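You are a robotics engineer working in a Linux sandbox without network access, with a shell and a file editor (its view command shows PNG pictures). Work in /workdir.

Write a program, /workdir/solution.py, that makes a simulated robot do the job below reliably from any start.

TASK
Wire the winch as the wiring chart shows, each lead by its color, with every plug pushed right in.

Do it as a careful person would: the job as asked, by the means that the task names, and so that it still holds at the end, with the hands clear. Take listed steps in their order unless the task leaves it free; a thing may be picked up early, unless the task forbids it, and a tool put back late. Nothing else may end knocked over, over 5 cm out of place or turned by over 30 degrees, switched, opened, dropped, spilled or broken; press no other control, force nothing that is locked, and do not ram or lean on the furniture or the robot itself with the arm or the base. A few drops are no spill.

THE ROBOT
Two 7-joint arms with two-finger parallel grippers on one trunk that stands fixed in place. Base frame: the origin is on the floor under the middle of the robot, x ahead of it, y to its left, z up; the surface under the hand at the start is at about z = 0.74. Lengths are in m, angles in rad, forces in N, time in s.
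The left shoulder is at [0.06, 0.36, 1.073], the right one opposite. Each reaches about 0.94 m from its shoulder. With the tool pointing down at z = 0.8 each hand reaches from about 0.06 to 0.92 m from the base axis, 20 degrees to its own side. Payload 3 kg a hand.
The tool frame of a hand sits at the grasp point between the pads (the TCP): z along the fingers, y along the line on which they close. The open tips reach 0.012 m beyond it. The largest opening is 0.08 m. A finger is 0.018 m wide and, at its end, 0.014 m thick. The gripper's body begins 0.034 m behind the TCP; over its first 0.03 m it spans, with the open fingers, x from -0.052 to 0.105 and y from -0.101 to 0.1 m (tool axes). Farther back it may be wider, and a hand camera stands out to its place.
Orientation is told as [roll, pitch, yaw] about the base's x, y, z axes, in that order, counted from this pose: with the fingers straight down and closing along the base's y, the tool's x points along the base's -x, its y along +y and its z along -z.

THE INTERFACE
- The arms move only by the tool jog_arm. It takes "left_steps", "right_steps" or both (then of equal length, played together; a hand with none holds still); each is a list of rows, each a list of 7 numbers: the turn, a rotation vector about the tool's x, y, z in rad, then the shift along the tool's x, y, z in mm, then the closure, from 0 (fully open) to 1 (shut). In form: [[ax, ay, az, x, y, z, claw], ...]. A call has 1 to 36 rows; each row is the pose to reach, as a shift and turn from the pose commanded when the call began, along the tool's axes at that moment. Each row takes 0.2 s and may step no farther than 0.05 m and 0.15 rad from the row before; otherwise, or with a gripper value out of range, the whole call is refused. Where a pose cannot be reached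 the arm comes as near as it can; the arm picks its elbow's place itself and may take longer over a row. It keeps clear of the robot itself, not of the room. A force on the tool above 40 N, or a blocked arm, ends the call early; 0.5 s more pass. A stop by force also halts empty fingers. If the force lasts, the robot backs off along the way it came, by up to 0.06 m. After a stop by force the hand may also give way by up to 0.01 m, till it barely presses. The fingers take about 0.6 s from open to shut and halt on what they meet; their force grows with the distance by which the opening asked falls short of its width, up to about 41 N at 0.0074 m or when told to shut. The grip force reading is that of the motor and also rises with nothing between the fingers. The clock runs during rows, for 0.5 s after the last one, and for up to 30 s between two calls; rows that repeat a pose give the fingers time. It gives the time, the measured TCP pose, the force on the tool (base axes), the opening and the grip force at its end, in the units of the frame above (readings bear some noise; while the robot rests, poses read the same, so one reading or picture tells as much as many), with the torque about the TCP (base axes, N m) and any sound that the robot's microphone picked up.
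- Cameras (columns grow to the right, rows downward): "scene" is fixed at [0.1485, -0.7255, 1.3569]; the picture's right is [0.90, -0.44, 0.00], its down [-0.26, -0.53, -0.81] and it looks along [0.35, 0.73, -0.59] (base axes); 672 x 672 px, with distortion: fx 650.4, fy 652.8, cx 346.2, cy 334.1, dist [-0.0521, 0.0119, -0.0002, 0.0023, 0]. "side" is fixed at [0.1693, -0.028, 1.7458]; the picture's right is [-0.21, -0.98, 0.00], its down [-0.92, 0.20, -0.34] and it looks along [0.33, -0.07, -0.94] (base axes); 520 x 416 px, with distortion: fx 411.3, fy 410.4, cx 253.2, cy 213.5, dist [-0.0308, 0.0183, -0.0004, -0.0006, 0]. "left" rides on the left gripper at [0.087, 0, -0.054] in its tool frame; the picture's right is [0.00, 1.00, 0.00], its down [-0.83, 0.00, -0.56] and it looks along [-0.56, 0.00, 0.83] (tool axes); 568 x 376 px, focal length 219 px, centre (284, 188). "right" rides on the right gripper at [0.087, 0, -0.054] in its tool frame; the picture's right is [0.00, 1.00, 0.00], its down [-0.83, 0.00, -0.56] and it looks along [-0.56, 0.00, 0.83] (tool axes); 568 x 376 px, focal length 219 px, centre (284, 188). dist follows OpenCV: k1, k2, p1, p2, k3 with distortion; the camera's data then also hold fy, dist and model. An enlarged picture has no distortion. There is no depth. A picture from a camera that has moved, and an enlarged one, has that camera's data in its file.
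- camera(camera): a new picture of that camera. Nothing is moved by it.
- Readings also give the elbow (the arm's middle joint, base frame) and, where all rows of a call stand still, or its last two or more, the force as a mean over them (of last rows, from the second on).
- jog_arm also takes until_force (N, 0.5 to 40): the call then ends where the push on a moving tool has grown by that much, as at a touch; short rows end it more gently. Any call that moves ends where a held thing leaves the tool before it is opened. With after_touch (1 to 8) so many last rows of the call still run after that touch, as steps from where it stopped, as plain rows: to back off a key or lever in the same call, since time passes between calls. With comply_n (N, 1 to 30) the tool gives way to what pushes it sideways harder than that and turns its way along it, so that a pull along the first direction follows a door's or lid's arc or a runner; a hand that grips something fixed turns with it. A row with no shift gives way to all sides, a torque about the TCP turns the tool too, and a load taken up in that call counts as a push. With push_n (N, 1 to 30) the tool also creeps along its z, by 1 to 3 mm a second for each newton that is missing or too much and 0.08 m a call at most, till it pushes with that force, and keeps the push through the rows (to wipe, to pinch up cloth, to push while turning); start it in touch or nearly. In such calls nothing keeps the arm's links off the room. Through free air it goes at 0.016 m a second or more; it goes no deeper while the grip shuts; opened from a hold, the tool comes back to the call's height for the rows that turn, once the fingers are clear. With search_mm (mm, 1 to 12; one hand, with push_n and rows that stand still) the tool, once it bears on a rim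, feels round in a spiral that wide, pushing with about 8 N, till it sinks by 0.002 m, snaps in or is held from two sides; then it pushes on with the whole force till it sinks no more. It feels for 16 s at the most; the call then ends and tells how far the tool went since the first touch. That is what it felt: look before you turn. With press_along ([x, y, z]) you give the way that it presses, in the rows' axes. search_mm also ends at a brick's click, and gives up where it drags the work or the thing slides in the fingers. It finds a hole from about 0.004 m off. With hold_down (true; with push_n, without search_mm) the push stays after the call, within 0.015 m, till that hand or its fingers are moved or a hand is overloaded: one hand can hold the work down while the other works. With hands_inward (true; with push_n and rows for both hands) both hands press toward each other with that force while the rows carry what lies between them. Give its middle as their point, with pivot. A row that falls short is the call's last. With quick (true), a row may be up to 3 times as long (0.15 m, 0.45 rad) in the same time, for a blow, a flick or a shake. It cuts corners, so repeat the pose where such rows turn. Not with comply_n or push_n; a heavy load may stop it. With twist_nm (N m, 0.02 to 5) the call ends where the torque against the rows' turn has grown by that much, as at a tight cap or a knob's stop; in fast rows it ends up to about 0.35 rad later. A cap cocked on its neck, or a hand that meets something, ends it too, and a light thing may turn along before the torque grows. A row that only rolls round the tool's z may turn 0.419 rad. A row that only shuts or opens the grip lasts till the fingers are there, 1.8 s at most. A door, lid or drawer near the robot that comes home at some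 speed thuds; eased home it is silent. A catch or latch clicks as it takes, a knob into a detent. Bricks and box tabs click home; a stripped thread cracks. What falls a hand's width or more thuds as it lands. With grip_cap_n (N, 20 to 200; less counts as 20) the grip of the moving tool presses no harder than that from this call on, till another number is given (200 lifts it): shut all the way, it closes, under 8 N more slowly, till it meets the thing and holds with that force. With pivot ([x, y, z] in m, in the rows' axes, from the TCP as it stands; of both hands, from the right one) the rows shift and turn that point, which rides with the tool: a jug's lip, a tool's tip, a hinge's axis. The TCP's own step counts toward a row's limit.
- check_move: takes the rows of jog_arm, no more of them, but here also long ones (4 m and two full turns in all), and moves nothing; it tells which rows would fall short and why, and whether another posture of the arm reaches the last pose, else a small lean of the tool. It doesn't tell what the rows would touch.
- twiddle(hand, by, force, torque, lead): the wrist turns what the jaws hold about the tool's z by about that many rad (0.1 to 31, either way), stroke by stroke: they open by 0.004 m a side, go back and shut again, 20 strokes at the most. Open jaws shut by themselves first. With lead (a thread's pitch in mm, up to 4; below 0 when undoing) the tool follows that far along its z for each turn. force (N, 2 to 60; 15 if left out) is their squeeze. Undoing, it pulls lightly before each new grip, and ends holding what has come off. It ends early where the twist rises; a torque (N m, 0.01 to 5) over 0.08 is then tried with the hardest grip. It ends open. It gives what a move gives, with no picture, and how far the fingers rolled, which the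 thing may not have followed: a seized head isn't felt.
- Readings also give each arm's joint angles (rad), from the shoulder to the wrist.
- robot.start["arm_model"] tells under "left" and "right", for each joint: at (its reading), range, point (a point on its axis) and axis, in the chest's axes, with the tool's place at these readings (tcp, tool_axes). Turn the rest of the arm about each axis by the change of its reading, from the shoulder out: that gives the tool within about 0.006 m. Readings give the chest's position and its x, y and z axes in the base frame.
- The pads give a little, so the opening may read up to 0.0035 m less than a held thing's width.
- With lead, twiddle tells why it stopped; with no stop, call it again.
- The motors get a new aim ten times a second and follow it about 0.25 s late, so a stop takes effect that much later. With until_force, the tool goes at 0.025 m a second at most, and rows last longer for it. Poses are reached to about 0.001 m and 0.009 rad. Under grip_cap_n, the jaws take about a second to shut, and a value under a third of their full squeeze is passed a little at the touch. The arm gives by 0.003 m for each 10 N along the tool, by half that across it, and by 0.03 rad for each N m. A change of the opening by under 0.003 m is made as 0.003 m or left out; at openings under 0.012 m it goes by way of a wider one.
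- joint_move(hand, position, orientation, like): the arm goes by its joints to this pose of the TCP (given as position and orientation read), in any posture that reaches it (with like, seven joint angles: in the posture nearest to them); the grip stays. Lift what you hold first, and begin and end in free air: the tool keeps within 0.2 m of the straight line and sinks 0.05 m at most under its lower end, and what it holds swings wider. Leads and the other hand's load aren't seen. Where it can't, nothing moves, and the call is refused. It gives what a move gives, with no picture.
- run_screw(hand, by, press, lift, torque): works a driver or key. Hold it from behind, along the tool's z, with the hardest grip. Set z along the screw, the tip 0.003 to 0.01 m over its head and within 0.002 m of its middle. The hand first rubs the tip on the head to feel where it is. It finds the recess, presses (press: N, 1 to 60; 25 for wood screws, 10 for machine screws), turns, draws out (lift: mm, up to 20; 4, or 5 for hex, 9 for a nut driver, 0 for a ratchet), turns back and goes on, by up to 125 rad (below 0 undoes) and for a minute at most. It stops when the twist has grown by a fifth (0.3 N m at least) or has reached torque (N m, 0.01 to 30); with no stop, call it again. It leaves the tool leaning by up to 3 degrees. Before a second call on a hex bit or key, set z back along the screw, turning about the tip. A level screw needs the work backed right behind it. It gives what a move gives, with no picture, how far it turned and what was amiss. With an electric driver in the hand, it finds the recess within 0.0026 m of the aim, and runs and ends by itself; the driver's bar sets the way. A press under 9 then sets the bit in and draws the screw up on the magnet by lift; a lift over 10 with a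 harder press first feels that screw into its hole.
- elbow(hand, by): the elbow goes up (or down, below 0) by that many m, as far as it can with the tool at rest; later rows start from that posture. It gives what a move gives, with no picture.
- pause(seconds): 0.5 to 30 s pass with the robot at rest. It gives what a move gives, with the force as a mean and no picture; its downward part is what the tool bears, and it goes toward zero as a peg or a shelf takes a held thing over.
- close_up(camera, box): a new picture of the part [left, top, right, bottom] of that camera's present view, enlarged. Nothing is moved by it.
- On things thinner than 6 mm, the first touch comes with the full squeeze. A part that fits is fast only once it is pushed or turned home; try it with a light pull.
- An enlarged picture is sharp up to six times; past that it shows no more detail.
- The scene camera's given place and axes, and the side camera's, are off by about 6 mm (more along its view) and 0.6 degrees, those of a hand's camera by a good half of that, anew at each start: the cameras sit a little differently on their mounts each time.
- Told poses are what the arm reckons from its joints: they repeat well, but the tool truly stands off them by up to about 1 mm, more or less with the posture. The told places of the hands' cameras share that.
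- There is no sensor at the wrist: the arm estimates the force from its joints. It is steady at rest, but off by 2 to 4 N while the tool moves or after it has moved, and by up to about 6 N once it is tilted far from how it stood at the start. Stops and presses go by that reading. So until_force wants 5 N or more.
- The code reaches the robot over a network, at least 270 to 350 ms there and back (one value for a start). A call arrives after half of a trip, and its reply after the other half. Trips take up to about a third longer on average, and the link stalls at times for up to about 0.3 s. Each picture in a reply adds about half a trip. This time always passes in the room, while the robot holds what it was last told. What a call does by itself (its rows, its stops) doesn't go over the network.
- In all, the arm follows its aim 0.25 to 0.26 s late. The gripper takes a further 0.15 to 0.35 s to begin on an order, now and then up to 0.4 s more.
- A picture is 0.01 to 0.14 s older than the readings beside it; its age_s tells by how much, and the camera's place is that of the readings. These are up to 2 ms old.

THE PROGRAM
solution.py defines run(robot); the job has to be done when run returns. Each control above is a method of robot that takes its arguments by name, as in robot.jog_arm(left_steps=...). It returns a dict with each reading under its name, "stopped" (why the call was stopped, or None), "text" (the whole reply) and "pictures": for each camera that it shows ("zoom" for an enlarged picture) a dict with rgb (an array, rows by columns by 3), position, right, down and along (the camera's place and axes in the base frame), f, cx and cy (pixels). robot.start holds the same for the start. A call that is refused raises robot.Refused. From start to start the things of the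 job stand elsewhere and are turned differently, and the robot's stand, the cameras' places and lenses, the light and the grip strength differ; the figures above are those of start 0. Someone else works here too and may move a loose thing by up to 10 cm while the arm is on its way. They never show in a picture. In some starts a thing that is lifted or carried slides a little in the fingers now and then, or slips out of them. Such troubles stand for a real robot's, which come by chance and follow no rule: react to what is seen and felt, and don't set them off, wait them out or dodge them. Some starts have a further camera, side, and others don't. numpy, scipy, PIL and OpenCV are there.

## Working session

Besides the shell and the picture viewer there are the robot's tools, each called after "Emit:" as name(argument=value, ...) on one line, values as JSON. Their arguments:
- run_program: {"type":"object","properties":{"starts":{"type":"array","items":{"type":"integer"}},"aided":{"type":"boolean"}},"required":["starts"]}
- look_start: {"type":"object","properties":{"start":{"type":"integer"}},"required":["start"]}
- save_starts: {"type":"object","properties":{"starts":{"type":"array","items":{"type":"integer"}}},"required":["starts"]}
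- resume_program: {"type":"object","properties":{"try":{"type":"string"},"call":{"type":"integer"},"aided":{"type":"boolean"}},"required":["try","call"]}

Start 0 reads:
t: 0.0
left_position: [0.5686, 0.1194, 1.0648]
left_orientation: [0.0, 0.0, 0.0]
left_wrist_force: [0.0, 0.0, 0.0]
left_wrist_torque: [0.0, 0.0, 0.0]
left_width: 0.0799
left_gripper_force: 0.1
left_joint angles: [0.363, 0.051, 0.08, 2.023, -0.005, 1.068, 0.445]
left_elbow: [0.1488, 0.319, 1.3839]
right_position: [0.4955, -0.286, 1.125]
right_orientation: [0.0, 0.0, 0.0]
right_wrist_force: [0.0, 0.0, 0.0]
right_wrist_torque: [0.0, 0.0, 0.0]
right_width: 0.0799
right_gripper_force: 0.0
right_joint angles: [0.08, -0.36, 0.08, 2.309, 0.03, 1.192, 0.143]
right_elbow: [0.025, -0.3561, 1.398]
chest position: [-0.0, 0.0001, 1.0729]
chest axes: [[1.0, 0.0, 0.0], [0.0, 1.0, 0.0], [0.0, 0.0, 1.0]]
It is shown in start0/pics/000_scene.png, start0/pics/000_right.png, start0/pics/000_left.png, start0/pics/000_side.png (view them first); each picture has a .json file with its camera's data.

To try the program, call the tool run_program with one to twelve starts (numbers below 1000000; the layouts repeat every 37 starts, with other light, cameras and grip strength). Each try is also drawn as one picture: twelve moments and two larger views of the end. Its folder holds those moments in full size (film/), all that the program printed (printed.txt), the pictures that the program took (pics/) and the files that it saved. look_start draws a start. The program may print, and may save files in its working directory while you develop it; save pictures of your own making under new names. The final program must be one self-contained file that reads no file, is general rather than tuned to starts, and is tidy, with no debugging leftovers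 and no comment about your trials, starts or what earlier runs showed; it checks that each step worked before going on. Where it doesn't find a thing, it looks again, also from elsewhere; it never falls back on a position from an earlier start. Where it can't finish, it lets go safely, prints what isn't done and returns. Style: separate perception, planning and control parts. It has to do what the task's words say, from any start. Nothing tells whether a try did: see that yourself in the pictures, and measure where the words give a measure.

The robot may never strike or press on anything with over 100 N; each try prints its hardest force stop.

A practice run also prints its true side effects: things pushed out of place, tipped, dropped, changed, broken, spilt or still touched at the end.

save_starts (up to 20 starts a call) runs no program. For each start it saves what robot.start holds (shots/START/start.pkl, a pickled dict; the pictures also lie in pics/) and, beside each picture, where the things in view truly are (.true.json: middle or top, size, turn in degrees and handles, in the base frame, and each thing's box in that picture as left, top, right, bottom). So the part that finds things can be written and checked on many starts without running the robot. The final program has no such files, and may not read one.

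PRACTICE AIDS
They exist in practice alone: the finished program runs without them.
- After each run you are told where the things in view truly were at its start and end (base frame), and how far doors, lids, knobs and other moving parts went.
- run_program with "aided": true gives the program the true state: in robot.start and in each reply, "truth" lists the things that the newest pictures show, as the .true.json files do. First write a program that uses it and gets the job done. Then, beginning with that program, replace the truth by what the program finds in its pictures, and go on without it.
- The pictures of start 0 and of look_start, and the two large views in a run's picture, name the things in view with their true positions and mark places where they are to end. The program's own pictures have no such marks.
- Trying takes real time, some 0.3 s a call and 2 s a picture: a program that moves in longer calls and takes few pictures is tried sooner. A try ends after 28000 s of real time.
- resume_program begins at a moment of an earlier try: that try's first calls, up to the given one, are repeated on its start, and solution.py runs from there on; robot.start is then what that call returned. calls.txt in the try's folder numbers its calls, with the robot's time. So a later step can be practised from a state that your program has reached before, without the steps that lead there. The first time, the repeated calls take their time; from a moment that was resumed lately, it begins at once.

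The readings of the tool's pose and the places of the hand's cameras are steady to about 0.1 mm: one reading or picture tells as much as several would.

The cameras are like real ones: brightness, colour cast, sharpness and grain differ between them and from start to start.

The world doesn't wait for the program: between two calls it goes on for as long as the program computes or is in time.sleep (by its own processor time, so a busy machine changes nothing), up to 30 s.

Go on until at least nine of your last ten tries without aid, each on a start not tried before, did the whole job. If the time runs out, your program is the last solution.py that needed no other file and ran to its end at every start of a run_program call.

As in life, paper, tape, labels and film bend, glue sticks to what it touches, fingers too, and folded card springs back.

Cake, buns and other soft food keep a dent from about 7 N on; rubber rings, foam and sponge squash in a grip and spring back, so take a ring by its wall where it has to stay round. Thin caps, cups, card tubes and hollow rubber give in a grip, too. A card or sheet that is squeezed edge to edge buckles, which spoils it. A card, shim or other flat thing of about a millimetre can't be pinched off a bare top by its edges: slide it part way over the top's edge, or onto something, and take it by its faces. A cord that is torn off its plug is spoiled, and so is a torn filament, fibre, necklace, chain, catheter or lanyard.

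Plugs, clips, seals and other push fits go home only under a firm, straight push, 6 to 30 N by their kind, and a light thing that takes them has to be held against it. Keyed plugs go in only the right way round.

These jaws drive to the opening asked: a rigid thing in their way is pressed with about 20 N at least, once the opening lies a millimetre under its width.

```bash
cd /workdir; ls -laR . | head -50; cat start0/pics/*.json; nproc; free -g
```

```text
.:
total 16
drwxr-xr-x  4 agent agent 4096 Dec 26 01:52 .
drwxr-xr-x 22 root  root  4096 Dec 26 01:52 ..
drwxr-xr-x  2 agent agent 4096 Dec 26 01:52 pics
drwxr-xr-x  3 agent agent 4096 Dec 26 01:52 start0

./pics:
total 8
drwxr-xr-x 2 agent agent 4096 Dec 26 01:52 .
drwxr-xr-x 4 agent agent 4096 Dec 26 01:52 ..

./start0:
total 12
drwxr-xr-x 3 agent agent 4096 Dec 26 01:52 .
drwxr-xr-x 4 agent agent 4096 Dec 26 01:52 ..
drwxr-xr-x 2 agent agent 4096 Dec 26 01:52 pics

./start0/pics:
total 1616
drwxr-xr-x 2 agent agent   4096 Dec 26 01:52 .
drwxr-xr-x 3 agent agent   4096 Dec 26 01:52 ..
-rw-r--r-- 1 agent agent    191 Jan  1  1970 000_left.json
-rw-r--r-- 1 agent agent 314959 Jan  1  1970 000_left.png
-rw-r--r-- 1 agent agent    194 Jan  1  1970 000_right.json
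-rw-r--r-- 1 agent agent 294333 Jan  1  1970 000_right.png
-rw-r--r-- 1 agent agent    278 Jan  1  1970 000_scene.json
-rw-r--r-- 1 agent agent 709017 Jan  1  1970 000_scene.png
-rw-r--r-- 1 agent agent    277 Jan  1  1970 000_side.json
-rw-r--r-- 1 agent agent 304622 Jan  1  1970 000_side.png
{"position": [0.4828, 0.119, 1.118], "right": [-0.001, 1.0, -0.0004], "down": [0.8251, 0.0011, 0.565], "along": [0.565, 0.0003, -0.8251], "f": 219.0, "cx": 284.0, "cy": 188.0, "age_s": 0.124}{"position": [0.4085, -0.2857, 1.1791], "right": [0.0, 1.0, -0.0003], "down": [0.8257, 0.0001, 0.5642], "along": [0.5642, -0.0002, -0.8257], "f": 219.0, "cx": 284.0, "cy": 188.0, "age_s": 0.112}{"position": [0.1485, -0.7255, 1.3569], "right": [0.8999, -0.4362, 0.0], "down": [-0.2577, -0.5318, -0.8067], "along": [0.3519, 0.7259, -0.5909], "f": 650.4, "cx": 346.2, "cy": 334.1, "fy": 652.8, "dist": [-0.0521, 0.0119, -0.0002, 0.0023, 0], "model": "radial", "age_s": 0.107}{"position": [0.1693, -0.028, 1.7458], "right": [-0.2111, -0.9775, 0.0], "down": [-0.9201, 0.1987, -0.3376], "along": [0.33, -0.0713, -0.9413], "f": 411.3, "cx": 253.2, "cy": 213.5, "fy": 410.4, "dist": [-0.0308, 0.0183, -0.0004, -0.0006, 0], "model": "radial", "age_s": 0.126}2
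               total        used        free      shared  buff/cache   available
Mem:               3           0           3           0           0           3
Swap:              0           0           0
```

View /workdir/start0/pics/000_scene.png

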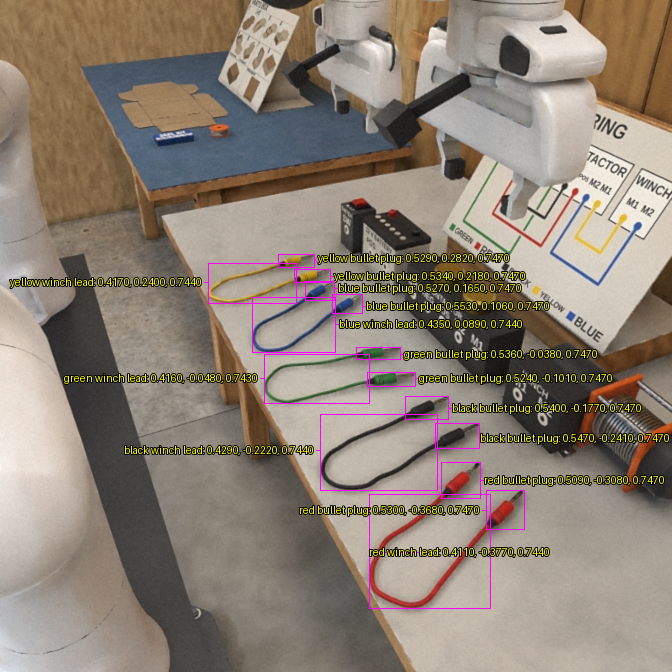

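View /workdir/start0/pics/000_right.png

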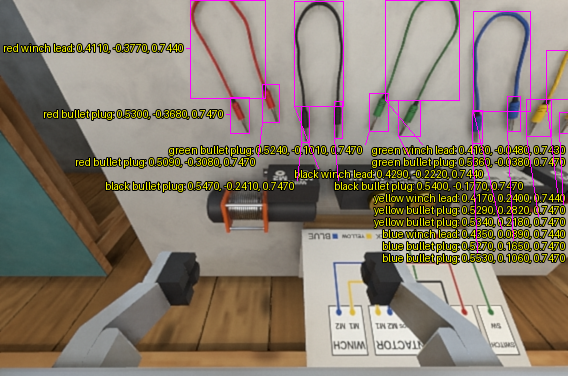

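View /workdir/start0/pics/000_left.png

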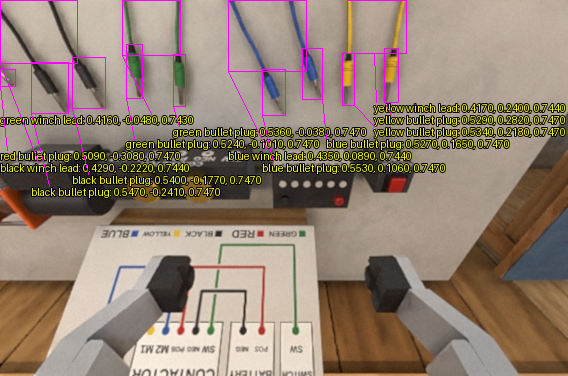

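View /workdir/start0/pics/000_side.png

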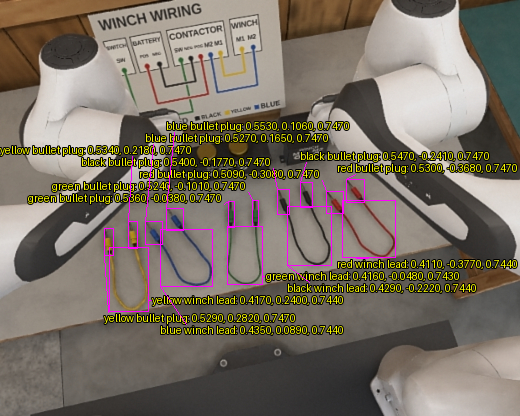

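Emit:
save_starts(starts=[0,1,2,3,4,5,6,7,8,9,10,11,12,13,14,15,16,17,18,19])

```text
shots/0: start.pkl, pics/000_scene.true.json, pics/000_right.true.json, pics/000_left.true.json, pics/000_side.true.json
shots/1: start.pkl, pics/000_scene.true.json, pics/000_right.true.json, pics/000_left.true.json, pics/000_side.true.json
shots/2: start.pkl, pics/000_scene.true.json, pics/000_right.true.json, pics/000_left.true.json, pics/000_side.true.json
shots/3: start.pkl, pics/000_scene.true.json, pics/000_right.true.json, pics/000_left.true.json, pics/000_side.true.json
shots/4: start.pkl, pics/000_scene.true.json, pics/000_right.true.json, pics/000_left.true.json, pics/000_side.true.json
shots/5: start.pkl, pics/000_scene.true.json, pics/000_right.true.json, pics/000_left.true.json, pics/000_side.true.json
shots/6: start.pkl, pics/000_scene.true.json, pics/000_right.true.json, pics/000_left.true.json, pics/000_side.true.json
shots/7: start.pkl, pics/000_scene.true.json, pics/000_right.true.json, pics/000_left.true.json, pics/000_side.true.json
shots/8: start.pkl, pics/000_scene.true.json, pics/000_right.true.json, pics/000_left.true.json, pics/000_side.true.json
shots/9: start.pkl, pics/000_scene.true.json, pics/000_right.true.json, pics/000_left.true.json, pics/000_side.true.json
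shots/10: start.pkl, pics/000_scene.true.json, pics/000_right.true.json, pics/000_left.true.json, pics/000_side.true.json
shots/11: start.pkl, pics/000_scene.true.json, pics/000_right.true.json, pics/000_left.true.json, pics/000_side.true.json
shots/12: start.pkl, pics/000_scene.true.json, pics/000_right.true.json, pics/000_left.true.json, pics/000_side.true.json
shots/13: start.pkl, pics/000_scene.true.json, pics/000_right.true.json, pics/000_left.true.json, pics/000_side.true.json
shots/14: start.pkl, pics/000_scene.true.json, pics/000_right.true.json, pics/000_left.true.json, pics/000_side.true.json
shots/15: start.pkl, pics/000_scene.true.json, pics/000_right.true.json, pics/000_left.true.json, pics/000_side.true.json
shots/16: start.pkl, pics/000_scene.true.json, pics/000_right.true.json, pics/000_left.true.json, pics/000_side.true.json
shots/17: start.pkl, pics/000_scene.true.json, pics/000_right.true.json, pics/000_left.true.json, pics/000_side.true.json
shots/18: start.pkl, pics/000_scene.true.json, pics/000_right.true.json, pics/000_left.true.json, pics/000_side.true.json
shots/19: start.pkl, pics/000_scene.true.json, pics/000_right.true.json, pics/000_left.true.json, pics/000_side.true.json
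```

```bash
cd /workdir; ls shots/0 shots/0/pics; cat shots/0/pics/000_scene.true.json; python3 -c "
import pickle
s=pickle.load(open('shots/0/start.pkl','rb'))
for k,v in s.items():
    if k=='pictures':
        for c,p in v.items(): print(c,{a:(b if a!='rgb' else b.shape) for a,b in p.items()})
    else: print(k,':',v)
"; python3 -c "import cv2,scipy,numpy,PIL,sys;print(cv2.__version__,scipy.__version__,numpy.__version__,PIL.__version__,sys.version)"; pip list 2>/dev/null; fc-list | head
```

```text
shots/0:
pics
start.pkl

shots/0/pics:
000_left.json
000_left.png
000_left.true.json
000_right.json
000_right.png
000_right.true.json
000_scene.json
000_scene.png
000_scene.true.json
000_side.json
000_side.png
000_side.true.json
{"time_s": 0.0, "things": [{"name": "green winch lead", "centre": [0.416, -0.048, 0.743], "corners": [[0.37, -0.013, 0.742], [0.355, -0.068, 0.742], [0.491, -0.094, 0.747], [0.502, -0.031, 0.747]], "top_z": 0.748, "box": [264, 354, 369, 403]}, {"name": "green bullet plug", "centre": [0.536, -0.038, 0.747], "size": [0.015, 0.015, 0.072], "yaw": -101.0, "tilt": 90, "foot_top_z": [0.74, 0.755], "box": [356, 347, 400, 359]}, {"name": "green bullet plug", "centre": [0.524, -0.101, 0.747], "size": [0.015, 0.015, 0.072], "yaw": -101.0, "tilt": 90, "foot_top_z": [0.74, 0.755], "box": [367, 372, 415, 386]}, {"name": "red winch lead", "centre": [0.411, -0.377, 0.744], "corners": [[0.477, -0.32, 0.747], [0.346, -0.383, 0.743], [0.373, -0.427, 0.743], [0.498, -0.38, 0.747]], "top_z": 0.747, "box": [369, 494, 490, 608]}, {"name": "red bullet plug", "centre": [0.509, -0.308, 0.747], "size": [0.015, 0.015, 0.072], "yaw": -70.0, "tilt": 90, "foot_top_z": [0.74, 0.755], "box": [441, 462, 480, 498]}, {"name": "red bullet plug", "centre": [0.53, -0.368, 0.747], "size":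 [0.015, 0.015, 0.072], "yaw": -70.0, "tilt": 90, "foot_top_z": [0.74, 0.755], "box": [486, 490, 524, 529]}, {"name": "black winch lead", "centre": [0.429, -0.222, 0.744], "corners": [[0.506, -0.181, 0.747], [0.368, -0.207, 0.743], [0.371, -0.252, 0.743], [0.513, -0.245, 0.747]], "top_z": 0.747, "box": [320, 414, 437, 490]}, {"name": "black bullet plug", "centre": [0.54, -0.177, 0.747], "size": [0.015, 0.015, 0.072], "yaw": -83.0, "tilt": 90, "foot_top_z": [0.74, 0.755], "box": [405, 396, 448, 419]}, {"name": "black bullet plug", "centre": [0.547, -0.241, 0.747], "size": [0.015, 0.015, 0.072], "yaw": -83.0, "tilt": 90, "foot_top_z": [0.74, 0.755], "box": [435, 423, 479, 448]}, {"name": "yellow winch lead", "centre": [0.417, 0.24, 0.744], "corners": [[0.495, 0.279, 0.747], [0.351, 0.252, 0.743], [0.364, 0.209, 0.743], [0.5, 0.215, 0.747]], "top_z": 0.747, "box": [208, 263, 296, 303]}, {"name": "yellow bullet plug", "centre": [0.529, 0.282, 0.747], "size": [0.015, 0.015, 0.072], "yaw": -85.0, "tilt": 90, "foot_top_z": [0.74, 0.755], "box": [278, 254, 314, 267]}, {"name": "yellow bullet plug", "centre": [0.534, 0.218, 0.747], "size": [0.015, 0.015, 0.072], "yaw": -85.0, "tilt": 90, "foot_top_z": [0.74, 0.755], "box": [294, 269, 330, 282]}, {"name": "blue winch lead", "centre": [0.435, 0.089, 0.744], "corners": [[0.496, 0.151, 0.747], [0.374, 0.084, 0.743], [0.388, 0.043, 0.743], [0.522, 0.093, 0.747]], "top_z": 0.747, "box": [252, 297, 335, 352]}, {"name": "blue bullet plug", "centre": [0.527, 0.165, 0.747], "size": [0.015, 0.015, 0.072], "yaw": -66.0, "tilt": 90, "foot_top_z": [0.74, 0.755], "box": [305, 281, 334, 300]}, {"name": "blue bullet plug", "centre": [0.553, 0.106, 0.747], "size": [0.015, 0.015, 0.072], "yaw": -66.0, "tilt": 90, "foot_top_z": [0.74, 0.755], "box":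 [332, 294, 362, 313]}]}stopped : None
text : t: 0.0
left_position: [0.5686, 0.1194, 1.0648]
left_orientation: [0.0, 0.0, 0.0]
left_wrist_force: [0.0, 0.0, 0.0]
left_wrist_torque: [0.0, 0.0, 0.0]
left_width: 0.0799
left_gripper_force: 0.1
left_joint angles: [0.363, 0.051, 0.08, 2.023, -0.005, 1.068, 0.445]
left_elbow: [0.1488, 0.319, 1.3839]
right_position: [0.4955, -0.286, 1.125]
right_orientation: [0.0, 0.0, 0.0]
right_wrist_force: [0.0, 0.0, 0.0]
right_wrist_torque: [0.0, 0.0, 0.0]
right_width: 0.0799
right_gripper_force: 0.0
right_joint angles: [0.08, -0.36, 0.08, 2.309, 0.03, 1.192, 0.143]
right_elbow: [0.025, -0.3561, 1.398]
chest position: [-0.0, 0.0001, 1.0729]
chest axes: [[1.0, 0.0, 0.0], [0.0, 1.0, 0.0], [0.0, 0.0, 1.0]]
t : 0.0
left_position : [0.5686, 0.1194, 1.0648]
left_orientation : [0.0, 0.0, 0.0]
left_wrist_force : [0.0, 0.0, 0.0]
left_wrist_torque : [0.0, 0.0, 0.0]
left_width : 0.0799
left_gripper_force : 0.1
left_joint angles : [0.363, 0.051, 0.08, 2.023, -0.005, 1.068, 0.445]
left_elbow : [0.1488, 0.319, 1.3839]
right_position : [0.4955, -0.286, 1.125]
right_orientation : [0.0, 0.0, 0.0]
right_wrist_force : [0.0, 0.0, 0.0]
right_wrist_torque : [0.0, 0.0, 0.0]
right_width : 0.0799
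right_gripper_force : 0.0
right_joint angles : [0.08, -0.36, 0.08, 2.309, 0.03, 1.192, 0.143]
right_elbow : [0.025, -0.3561, 1.398]
chest position : [-0.0, 0.0001, 1.0729]
chest axes : [[1.0, 0.0, 0.0], [0.0, 1.0, 0.0], [0.0, 0.0, 1.0]]
scene {'position': array([ 0.1485, -0.7255,  1.3569]), 'right': array([ 0.8999, -0.4362,  0.    ]), 'down': array([-0.2577, -0.5318, -0.8067]), 'along': array([ 0.3519,  0.7259, -0.5909]), 'f': 650.4, 'cx': 346.2, 'cy': 334.1, 'fy': 652.8, 'dist': array([-0.0521,  0.0119, -0.0002,  0.0023,  0.    ]), 'model': 'radial', 'age_s': 0.107, 'rgb': (672, 672, 3)}
right {'position': array([ 0.4085, -0.2857,  1.1791]), 'right': array([ 0.e+00,  1.e+00, -3.e-04]), 'down': array([8.257e-01, 1.000e-04, 5.642e-01]), 'along': array([ 5.642e-01, -2.000e-04, -8.257e-01]), 'f': 219.0, 'cx': 284.0, 'cy': 188.0, 'age_s': 0.112, 'rgb': (376, 568, 3)}
left {'position': array([0.4828, 0.119 , 1.118 ]), 'right': array([-1.e-03,  1.e+00, -4.e-04]), 'down': array([0.8251, 0.0011, 0.565 ]), 'along': array([ 5.650e-01,  3.000e-04, -8.251e-01]), 'f': 219.0, 'cx': 284.0, 'cy': 188.0, 'age_s': 0.124, 'rgb': (376, 568, 3)}
side {'position': array([ 0.1693, -0.028 ,  1.7458]), 'right': array([-0.2111, -0.9775,  0.    ]), 'down': array([-0.9201,  0.1987, -0.3376]), 'along': array([ 0.33  , -0.0713, -0.9413]), 'f': 411.3, 'cx': 253.2, 'cy': 213.5, 'fy': 410.4, 'dist': array([-0.0308,  0.0183, -0.0004, -0.0006,  0.    ]), 'model': 'radial', 'age_s': 0.126, 'rgb': (416, 520, 3)}
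arm_model : {'left': {'at': [0.36268, 0.05096, 0.08029, 2.02249, -0.00454, 1.06814, 0.44523], 'range': [[-2.86234, 2.86234], [-1.72788, 1.72788], [-2.86234, 2.86234], [0.10472, 3.03687], [-2.86234, 2.86234], [-0.57596, 3.12414], [-3.64774, 2.07694]], 'point': [[0.06, 0.36, 0.0], [0.06, 0.36, 0.0], [0.0751, 0.3543, 0.3156], [0.1495, 0.319, 0.3114], [0.4893, 0.1573, 0.1988], [0.4893, 0.1573, 0.1988], [0.5687, 0.1194, 0.0918]], 'axis': [[0.0, 0.0, -1.0], [0.3548, 0.9349, 0.0], [-0.0476, 0.0181, -0.9987], [0.4285, 0.9035, -0.0041], [-0.791, 0.3773, 0.4816], [0.4305, 0.9026, -0.0001], [-0.0002, 0.0002, 1.0]], 'slides': [False, False, False, False, False, False, False], 'tcp': [0.5687, 0.1194, -0.0082], 'tool_axes': [[-1.0, -0.0002, -0.0002], [-0.0002, 1.0, -0.0002], [0.0002, -0.0002, -1.0]]}, 'right': {'at': [0.07976, -0.35936, 0.07941, 2.3089, 0.03019, 1.19136, 0.14329], 'range': [[-2.86234, 2.86234], [-1.72788, 1.72788], [-2.86234, 2.86234], [0.10472, 3.03687], [-2.86234, 2.86234], [-0.57596, 3.12414], [-3.64774, 2.07694]], 'point': [[0.06, -0.36, 0.0], [0.06, -0.36, 0.0], [-0.0508, -0.3688, 0.2958], [0.0254, -0.3562, 0.3247], [0.4084, -0.2986, 0.259], [0.4084, -0.2986, 0.259], [0.4954, -0.2861, 0.152]], 'axis': [[0.0, 0.0, 1.0], [-0.0796, 0.9968, 0.0], [-0.3506, -0.028, 0.9361], [-0.1534, 0.9878, -0.0279], [0.9193, 0.1323, -0.3706], [-0.1424, 0.9898, 0.0001], [-0.0003, 0.0, -1.0]], 'slides': [False, False, False, False, False, False, False], 'tcp': [0.4954, -0.2861, 0.052], 'tool_axes': [[-1.0, 0.0004, 0.0003], [0.0004, 1.0, 0.0], [-0.0003, 0.0, -1.0]]}}
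4.12.0 1.16.1 2.3.5 12.3.0 3.13.15 (main, Aug  5 2026, 12:25:43) [GCC 15.3.0]bash: fc-list: command not found
```

Emit:
save_starts(starts=[20,21,22,23,24,25,26,27,28,29,30,31,32,33,34,35,36])

```text
shots/20: start.pkl, pics/000_scene.true.json, pics/000_right.true.json, pics/000_left.true.json, pics/000_side.true.json
shots/21: start.pkl, pics/000_scene.true.json, pics/000_right.true.json, pics/000_left.true.json, pics/000_side.true.json
shots/22: start.pkl, pics/000_scene.true.json, pics/000_right.true.json, pics/000_left.true.json, pics/000_side.true.json
shots/23: start.pkl, pics/000_scene.true.json, pics/000_right.true.json, pics/000_left.true.json, pics/000_side.true.json
shots/24: start.pkl, pics/000_scene.true.json, pics/000_right.true.json, pics/000_left.true.json, pics/000_side.true.json
shots/25: start.pkl, pics/000_scene.true.json, pics/000_right.true.json, pics/000_left.true.json, pics/000_side.true.json
shots/26: start.pkl, pics/000_scene.true.json, pics/000_right.true.json, pics/000_left.true.json, pics/000_side.true.json
shots/27: start.pkl, pics/000_scene.true.json, pics/000_right.true.json, pics/000_left.true.json, pics/000_side.true.json
shots/28: start.pkl, pics/000_scene.true.json, pics/000_right.true.json, pics/000_left.true.json, pics/000_side.true.json
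shots/29: start.pkl, pics/000_scene.true.json, pics/000_right.true.json, pics/000_left.true.json, pics/000_side.true.json
shots/30: start.pkl, pics/000_scene.true.json, pics/000_right.true.json, pics/000_left.true.json, pics/000_side.true.json
shots/31: start.pkl, pics/000_scene.true.json, pics/000_right.true.json, pics/000_left.true.json, pics/000_side.true.json
shots/32: start.pkl, pics/000_scene.true.json, pics/000_right.true.json, pics/000_left.true.json, pics/000_side.true.json
shots/33: start.pkl, pics/000_scene.true.json, pics/000_right.true.json, pics/000_left.true.json, pics/000_side.true.json
shots/34: start.pkl, pics/000_scene.true.json, pics/000_right.true.json, pics/000_left.true.json, pics/000_side.true.json
shots/35: start.pkl, pics/000_scene.true.json, pics/000_right.true.json, pics/000_left.true.json, pics/000_side.true.json
shots/36: start.pkl, pics/000_scene.true.json, pics/000_right.true.json, pics/000_left.true.json, pics/000_side.true.json
```

```bash
cd /workdir; mkdir -p v dev; cat > dev/mont.py <<'E'
import pickle,sys,cv2,numpy as np
def load(i): return pickle.load(open(f'/workdir/shots/{i}/start.pkl','rb'))
def mont(ims,cols,path):
    h=max(i.shape[0] for i in ims);w=max(i.shape[1] for i in ims)
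    rows=(len(ims)+cols-1)//cols
    M=np.zeros((rows*h,cols*w,3),np.uint8)
    for k,i in enumerate(ims):
        M[k//cols*h:k//cols*h+i.shape[0],k%cols*w:k%cols*w+i.shape[1]]=i
    cv2.imwrite(path,M[:,:,::-1])
E
python3 -c "
import sys;sys.path.insert(0,'dev')
from mont import *
S=[load(i) for i in range(37)]
for i,s in enumerate(S):
    print(i,list(s['pictures']),s['left_position'],s['right_position'],s['left_orientation'],s['chest position'],s['pictures']['scene']['position'],s['pictures']['scene']['f'],s['pictures']['left']['f'],s['pictures']['left']['rgb'].shape, s['arm_model']['left']['point'][0])
mont([S[i]['pictures']['scene']['rgb'] for i in range(1,7)],3,'v/a.png')
mont([S[i]['pictures']['scene']['rgb'] for i in range(7,13)],3,'v/b.png')
"
```

```text
0 ['scene', 'right', 'left', 'side'] [0.5686, 0.1194, 1.0648] [0.4955, -0.286, 1.125] [0.0, 0.0, 0.0] [-0.0, 0.0001, 1.0729] [ 0.1485 -0.7255  1.3569] 650.4 219.0 (376, 568, 3) [0.06, 0.36, 0.0]
1 ['scene', 'right', 'left', 'side'] [0.4727, 0.3093, 1.0381] [0.6736, -0.1415, 1.0251] [0.0, 0.0, 0.0] [-0.0, -0.0001, 1.0732] [0.2138 0.917  1.2611] 651.2 219.0 (376, 568, 3) [0.06, 0.36, 0.0]
2 ['scene', 'right', 'left', 'side'] [0.5906, 0.3569, 1.0877] [0.4795, -0.0696, 1.0423] [-0.002, -0.002, -0.002] [0.0002, 0.0, 1.073] [ 0.4657 -0.5527  1.5175] 668.1 219.0 (376, 568, 3) [0.06, 0.36, 0.0]
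3 ['scene', 'right', 'left', 'side'] [0.4295, 0.3836, 1.0759] [0.6816, -0.1544, 1.1294] [0.0, 0.0, 0.002] [0.0001, -0.0, 1.0729] [-0.2482  1.4221  1.3777] 867.6 219.0 (376, 568, 3) [0.06, 0.36, 0.0]
4 ['scene', 'right', 'left', 'side'] [0.5239, 0.2784, 1.0993] [0.5571, -0.2398, 1.0293] [0.0, 0.0, 0.002] [-0.0001, 0.0002, 1.0732] [ 0.7056 -0.5962  1.5824] 596.3 219.0 (376, 568, 3) [0.06, 0.36, 0.0]
5 ['scene', 'right', 'left', 'side'] [0.4624, 0.2856, 1.0319] [0.5393, -0.1424, 1.0503] [0.002, 0.002, 0.0] [0.0001, 0.0, 1.0729] [0.2493 0.8714 1.1493] 653.5 219.0 (376, 568, 3) [0.06, 0.36, 0.0]
6 ['scene', 'right', 'left', 'side'] [0.4966, 0.1937, 1.122] [0.5242, -0.1846, 1.0309] [0.0, 0.002, 0.0] [0.0001, -0.0001, 1.0729] [ 0.6646 -0.6209  1.579 ] 621.8 219.0 (376, 568, 3) [0.06, 0.36, 0.0]
7 ['scene', 'right', 'left', 'side'] [0.6347, 0.2639, 1.0282] [0.5458, -0.2283, 1.0249] [0.0, 0.0, 0.0] [-0.0001, 0.0001, 1.0732] [ 0.1032 -0.5535  1.4408] 816.1 219.0 (376, 568, 3) [0.06, 0.36, 0.0]
8 ['scene', 'right', 'left', 'side'] [0.4686, 0.2822, 1.1008] [0.6479, -0.1184, 1.0243] [0.0, 0.0, 0.0] [0.0001, -0.0, 1.0729] [0.4512 0.772  1.4762] 646.1 219.0 (376, 568, 3) [0.06, 0.36, 0.0]
9 ['scene', 'right', 'left', 'side'] [0.4428, 0.3012, 1.0826] [0.4846, -0.0193, 1.0976] [0.0, 0.002, -0.002] [-0.0, 0.0002, 1.0729] [0.1046 0.8092 1.3736] 626.9 219.0 (376, 568, 3) [0.06, 0.36, 0.0]
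10 ['scene', 'right', 'left', 'side'] [0.5622, 0.3631, 1.1217] [0.522, -0.1137, 1.0867] [0.0, 0.0, 0.0] [0.0001, -0.0001, 1.073] [0.0816 0.5988 1.4858] 793.5 219.0 (376, 568, 3) [0.06, 0.36, 0.0]
11 ['scene', 'right', 'left', 'side'] [0.4875, 0.2517, 1.0782] [0.5531, -0.2486, 1.113] [-0.002, 0.0, 0.0] [-0.0001, 0.0001, 1.073] [0.2909 1.0112 1.6344] 867.6 219.0 (376, 568, 3) [0.06, 0.36, 0.0]
12 ['scene', 'right', 'left', 'side'] [0.5803, 0.3623, 1.1167] [0.5618, -0.1535, 1.0961] [0.0, 0.0, 0.0] [-0.0001, -0.0001, 1.073] [-0.3142  1.2581  1.5806] 867.6 219.0 (376, 568, 3) [0.06, 0.36, 0.0]
13 ['scene', 'right', 'left', 'side'] [0.6061, 0.2673, 1.1106] [0.5812, -0.2798, 1.0854] [0.0, 0.0, -0.002] [0.0, -0.0, 1.0729] [0.2214 0.5778 1.4419] 656.9 219.0 (376, 568, 3) [0.06, 0.36, 0.0]
14 ['scene', 'right', 'left', 'side'] [0.5405, 0.1853, 1.1153] [0.5243, -0.285, 1.0725] [0.0, 0.0, 0.0] [0.0001, 0.0001, 1.0731] [ 0.1949 -0.0522  1.7677] 625.9 219.0 (376, 568, 3) [0.06, 0.36, 0.0]
15 ['scene', 'right', 'left', 'side'] [0.4747, 0.2471, 1.1021] [0.5428, -0.2835, 1.074] [0.0, 0.002, 0.002] [-0.0001, -0.0, 1.0731] [ 0.1046 -0.5993  1.422 ] 695.8 219.0 (376, 568, 3) [0.06, 0.36, 0.0]
16 ['scene', 'right', 'left', 'side'] [0.6543, 0.1956, 1.0494] [0.5524, -0.3247, 1.0326] [0.0, 0.0, 0.002] [0.0001, -0.0001, 1.073] [ 0.1398 -0.6651  1.4238] 751.9 219.0 (376, 568, 3) [0.06, 0.36, 0.0]
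17 ['scene', 'right', 'left', 'side'] [0.5521, 0.1914, 1.087] [0.6318, -0.2532, 1.0609] [0.0, 0.0, 0.0] [0.0001, 0.0001, 1.0732] [0.0716 0.6056 1.3928] 608.2 219.0 (376, 568, 3) [0.06, 0.36, 0.0]
18 ['scene', 'right', 'left', 'side'] [0.4427, 0.2909, 1.0874] [0.5517, -0.1822, 1.0985] [0.0, 0.0, 0.0] [-0.0001, 0.0, 1.073] [ 0.1783 -0.6762  1.2317] 658.6 219.0 (376, 568, 3) [0.06, 0.36, 0.0]
19 ['scene', 'right', 'left', 'side'] [0.5111, 0.391, 1.1106] [0.6173, -0.156, 1.126] [0.0, 0.002, 0.002] [-0.0, -0.0001, 1.073] [ 0.163  -0.5773  1.2642] 631.6 219.0 (376, 568, 3) [0.06, 0.36, 0.0]
20 ['scene', 'right', 'left', 'side'] [0.5581, 0.2852, 1.0448] [0.5411, -0.1928, 1.0362] [0.0, 0.002, 0.0] [0.0002, 0.0, 1.073] [0.1872 0.5626 1.5585] 743.0 219.0 (376, 568, 3) [0.06, 0.36, 0.0]
21 ['scene', 'right', 'left', 'side'] [0.5685, 0.2546, 1.1201] [0.6292, -0.183, 1.0664] [-0.002, 0.002, 0.0] [-0.0001, 0.0, 1.073] [0.1594 1.1136 2.0778] 867.6 219.0 (376, 568, 3) [0.06, 0.36, 0.0]
22 ['scene', 'right', 'left', 'side'] [0.5511, 0.2612, 1.115] [0.5681, -0.2984, 1.057] [0.0, 0.0, 0.0] [-0.0, 0.0, 1.0728] [ 0.152  -0.6951  1.0928] 657.5 219.0 (376, 568, 3) [0.06, 0.36, 0.0]
23 ['scene', 'right', 'left', 'side'] [0.5793, 0.3429, 1.061] [0.5719, -0.0943, 1.0967] [0.0, 0.0, -0.002] [-0.0001, 0.0, 1.0732] [ 0.417  -0.5332  1.4997] 660.9 219.0 (376, 568, 3) [0.06, 0.36, 0.0]
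24 ['scene', 'right', 'left', 'side'] [0.5768, 0.2375, 1.0732] [0.5422, -0.355, 1.0441] [0.0, 0.0, 0.0] [-0.0002, -0.0001, 1.0729] [ 0.1081 -0.6618  1.4554] 666.6 219.0 (376, 568, 3) [0.06, 0.36, 0.0]
25 ['scene', 'right', 'left', 'side'] [0.5447, 0.2437, 1.047] [0.561, -0.1594, 1.0908] [0.0, 0.0, 0.0] [0.0001, 0.0001, 1.073] [ 0.1343 -0.6852  1.2659] 677.2 219.0 (376, 568, 3) [0.06, 0.36, 0.0]
26 ['scene', 'right', 'left', 'side'] [0.4719, 0.2506, 1.0947] [0.5131, -0.1423, 1.0339] [0.0, 0.0, 0.0] [0.0, 0.0002, 1.0731] [0.2815 0.762  1.356 ] 644.0 219.0 (376, 568, 3) [0.06, 0.36, 0.0]
27 ['scene', 'right', 'left', 'side'] [0.4604, 0.2428, 1.1186] [0.5645, -0.2862, 1.1036] [0.0, 0.0, 0.0] [-0.0, 0.0001, 1.0729] [0.2501 0.6914 1.2907] 625.2 219.0 (376, 568, 3) [0.06, 0.36, 0.0]
28 ['scene', 'right', 'left', 'side'] [0.6247, 0.1669, 1.0684] [0.6147, -0.3233, 1.0785] [0.0, 0.0, 0.0] [-0.0001, 0.0001, 1.0731] [ 0.1449 -0.6404  1.4906] 716.0 219.0 (376, 568, 3) [0.06, 0.36, 0.0]
29 ['scene', 'right', 'left', 'side'] [0.4729, 0.2139, 1.1028] [0.6097, -0.2477, 1.1131] [0.0, 0.002, 0.0] [-0.0, 0.0, 1.0732] [-0.0022  0.6087  1.387 ] 607.3 219.0 (376, 568, 3) [0.06, 0.36, 0.0]
30 ['scene', 'right', 'left', 'side'] [0.5695, 0.2023, 1.0889] [0.6268, -0.2855, 1.0464] [0.0, 0.0, 0.0] [0.0, -0.0, 1.0731] [ 0.0603 -0.5526  1.2669] 823.2 219.0 (376, 568, 3) [0.06, 0.36, 0.0]
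31 ['scene', 'right', 'left', 'side'] [0.5433, 0.2264, 1.0678] [0.5152, -0.2762, 1.0953] [0.0, 0.0, 0.0] [-0.0002, -0.0, 1.073] [ 0.1909 -0.9599  1.5942] 867.6 219.0 (376, 568, 3) [0.06, 0.36, 0.0]
32 ['scene', 'right', 'left', 'side'] [0.4634, 0.2552, 1.0807] [0.6008, -0.1335, 1.0903] [0.0, 0.002, -0.002] [0.0001, 0.0001, 1.073] [0.7308 0.6844 1.4955] 563.5 219.0 (376, 568, 3) [0.06, 0.36, 0.0]
33 ['scene', 'right', 'left', 'side'] [0.4775, 0.2479, 1.1307] [0.6322, -0.2456, 1.1281] [0.0, 0.0, 0.0] [-0.0, -0.0001, 1.073] [-0.0555  1.084   1.2631] 867.6 219.0 (376, 568, 3) [0.06, 0.36, 0.0]
34 ['scene', 'right', 'left', 'side'] [0.5949, 0.1912, 1.0493] [0.5244, -0.3005, 1.0567] [0.0, 0.0, 0.0] [-0.0, 0.0001, 1.0729] [ 0.7392 -1.1335  2.1452] 867.6 219.0 (376, 568, 3) [0.06, 0.36, 0.0]
35 ['scene', 'right', 'left', 'side'] [0.6507, 0.2041, 1.0997] [0.5327, -0.2591, 1.1301] [0.0, -0.002, 0.002] [0.0001, -0.0, 1.0731] [ 0.1253 -0.5724  1.4389] 682.6 219.0 (376, 568, 3) [0.06, 0.36, 0.0]
36 ['scene', 'right', 'left', 'side'] [0.4804, 0.2604, 1.0624] [0.5375, -0.1403, 1.0742] [0.0, 0.0, 0.0] [-0.0001, 0.0, 1.0734] [0.0262 0.9767 1.641 ] 867.6 219.0 (376, 568, 3) [0.06, 0.36, 0.0]
```

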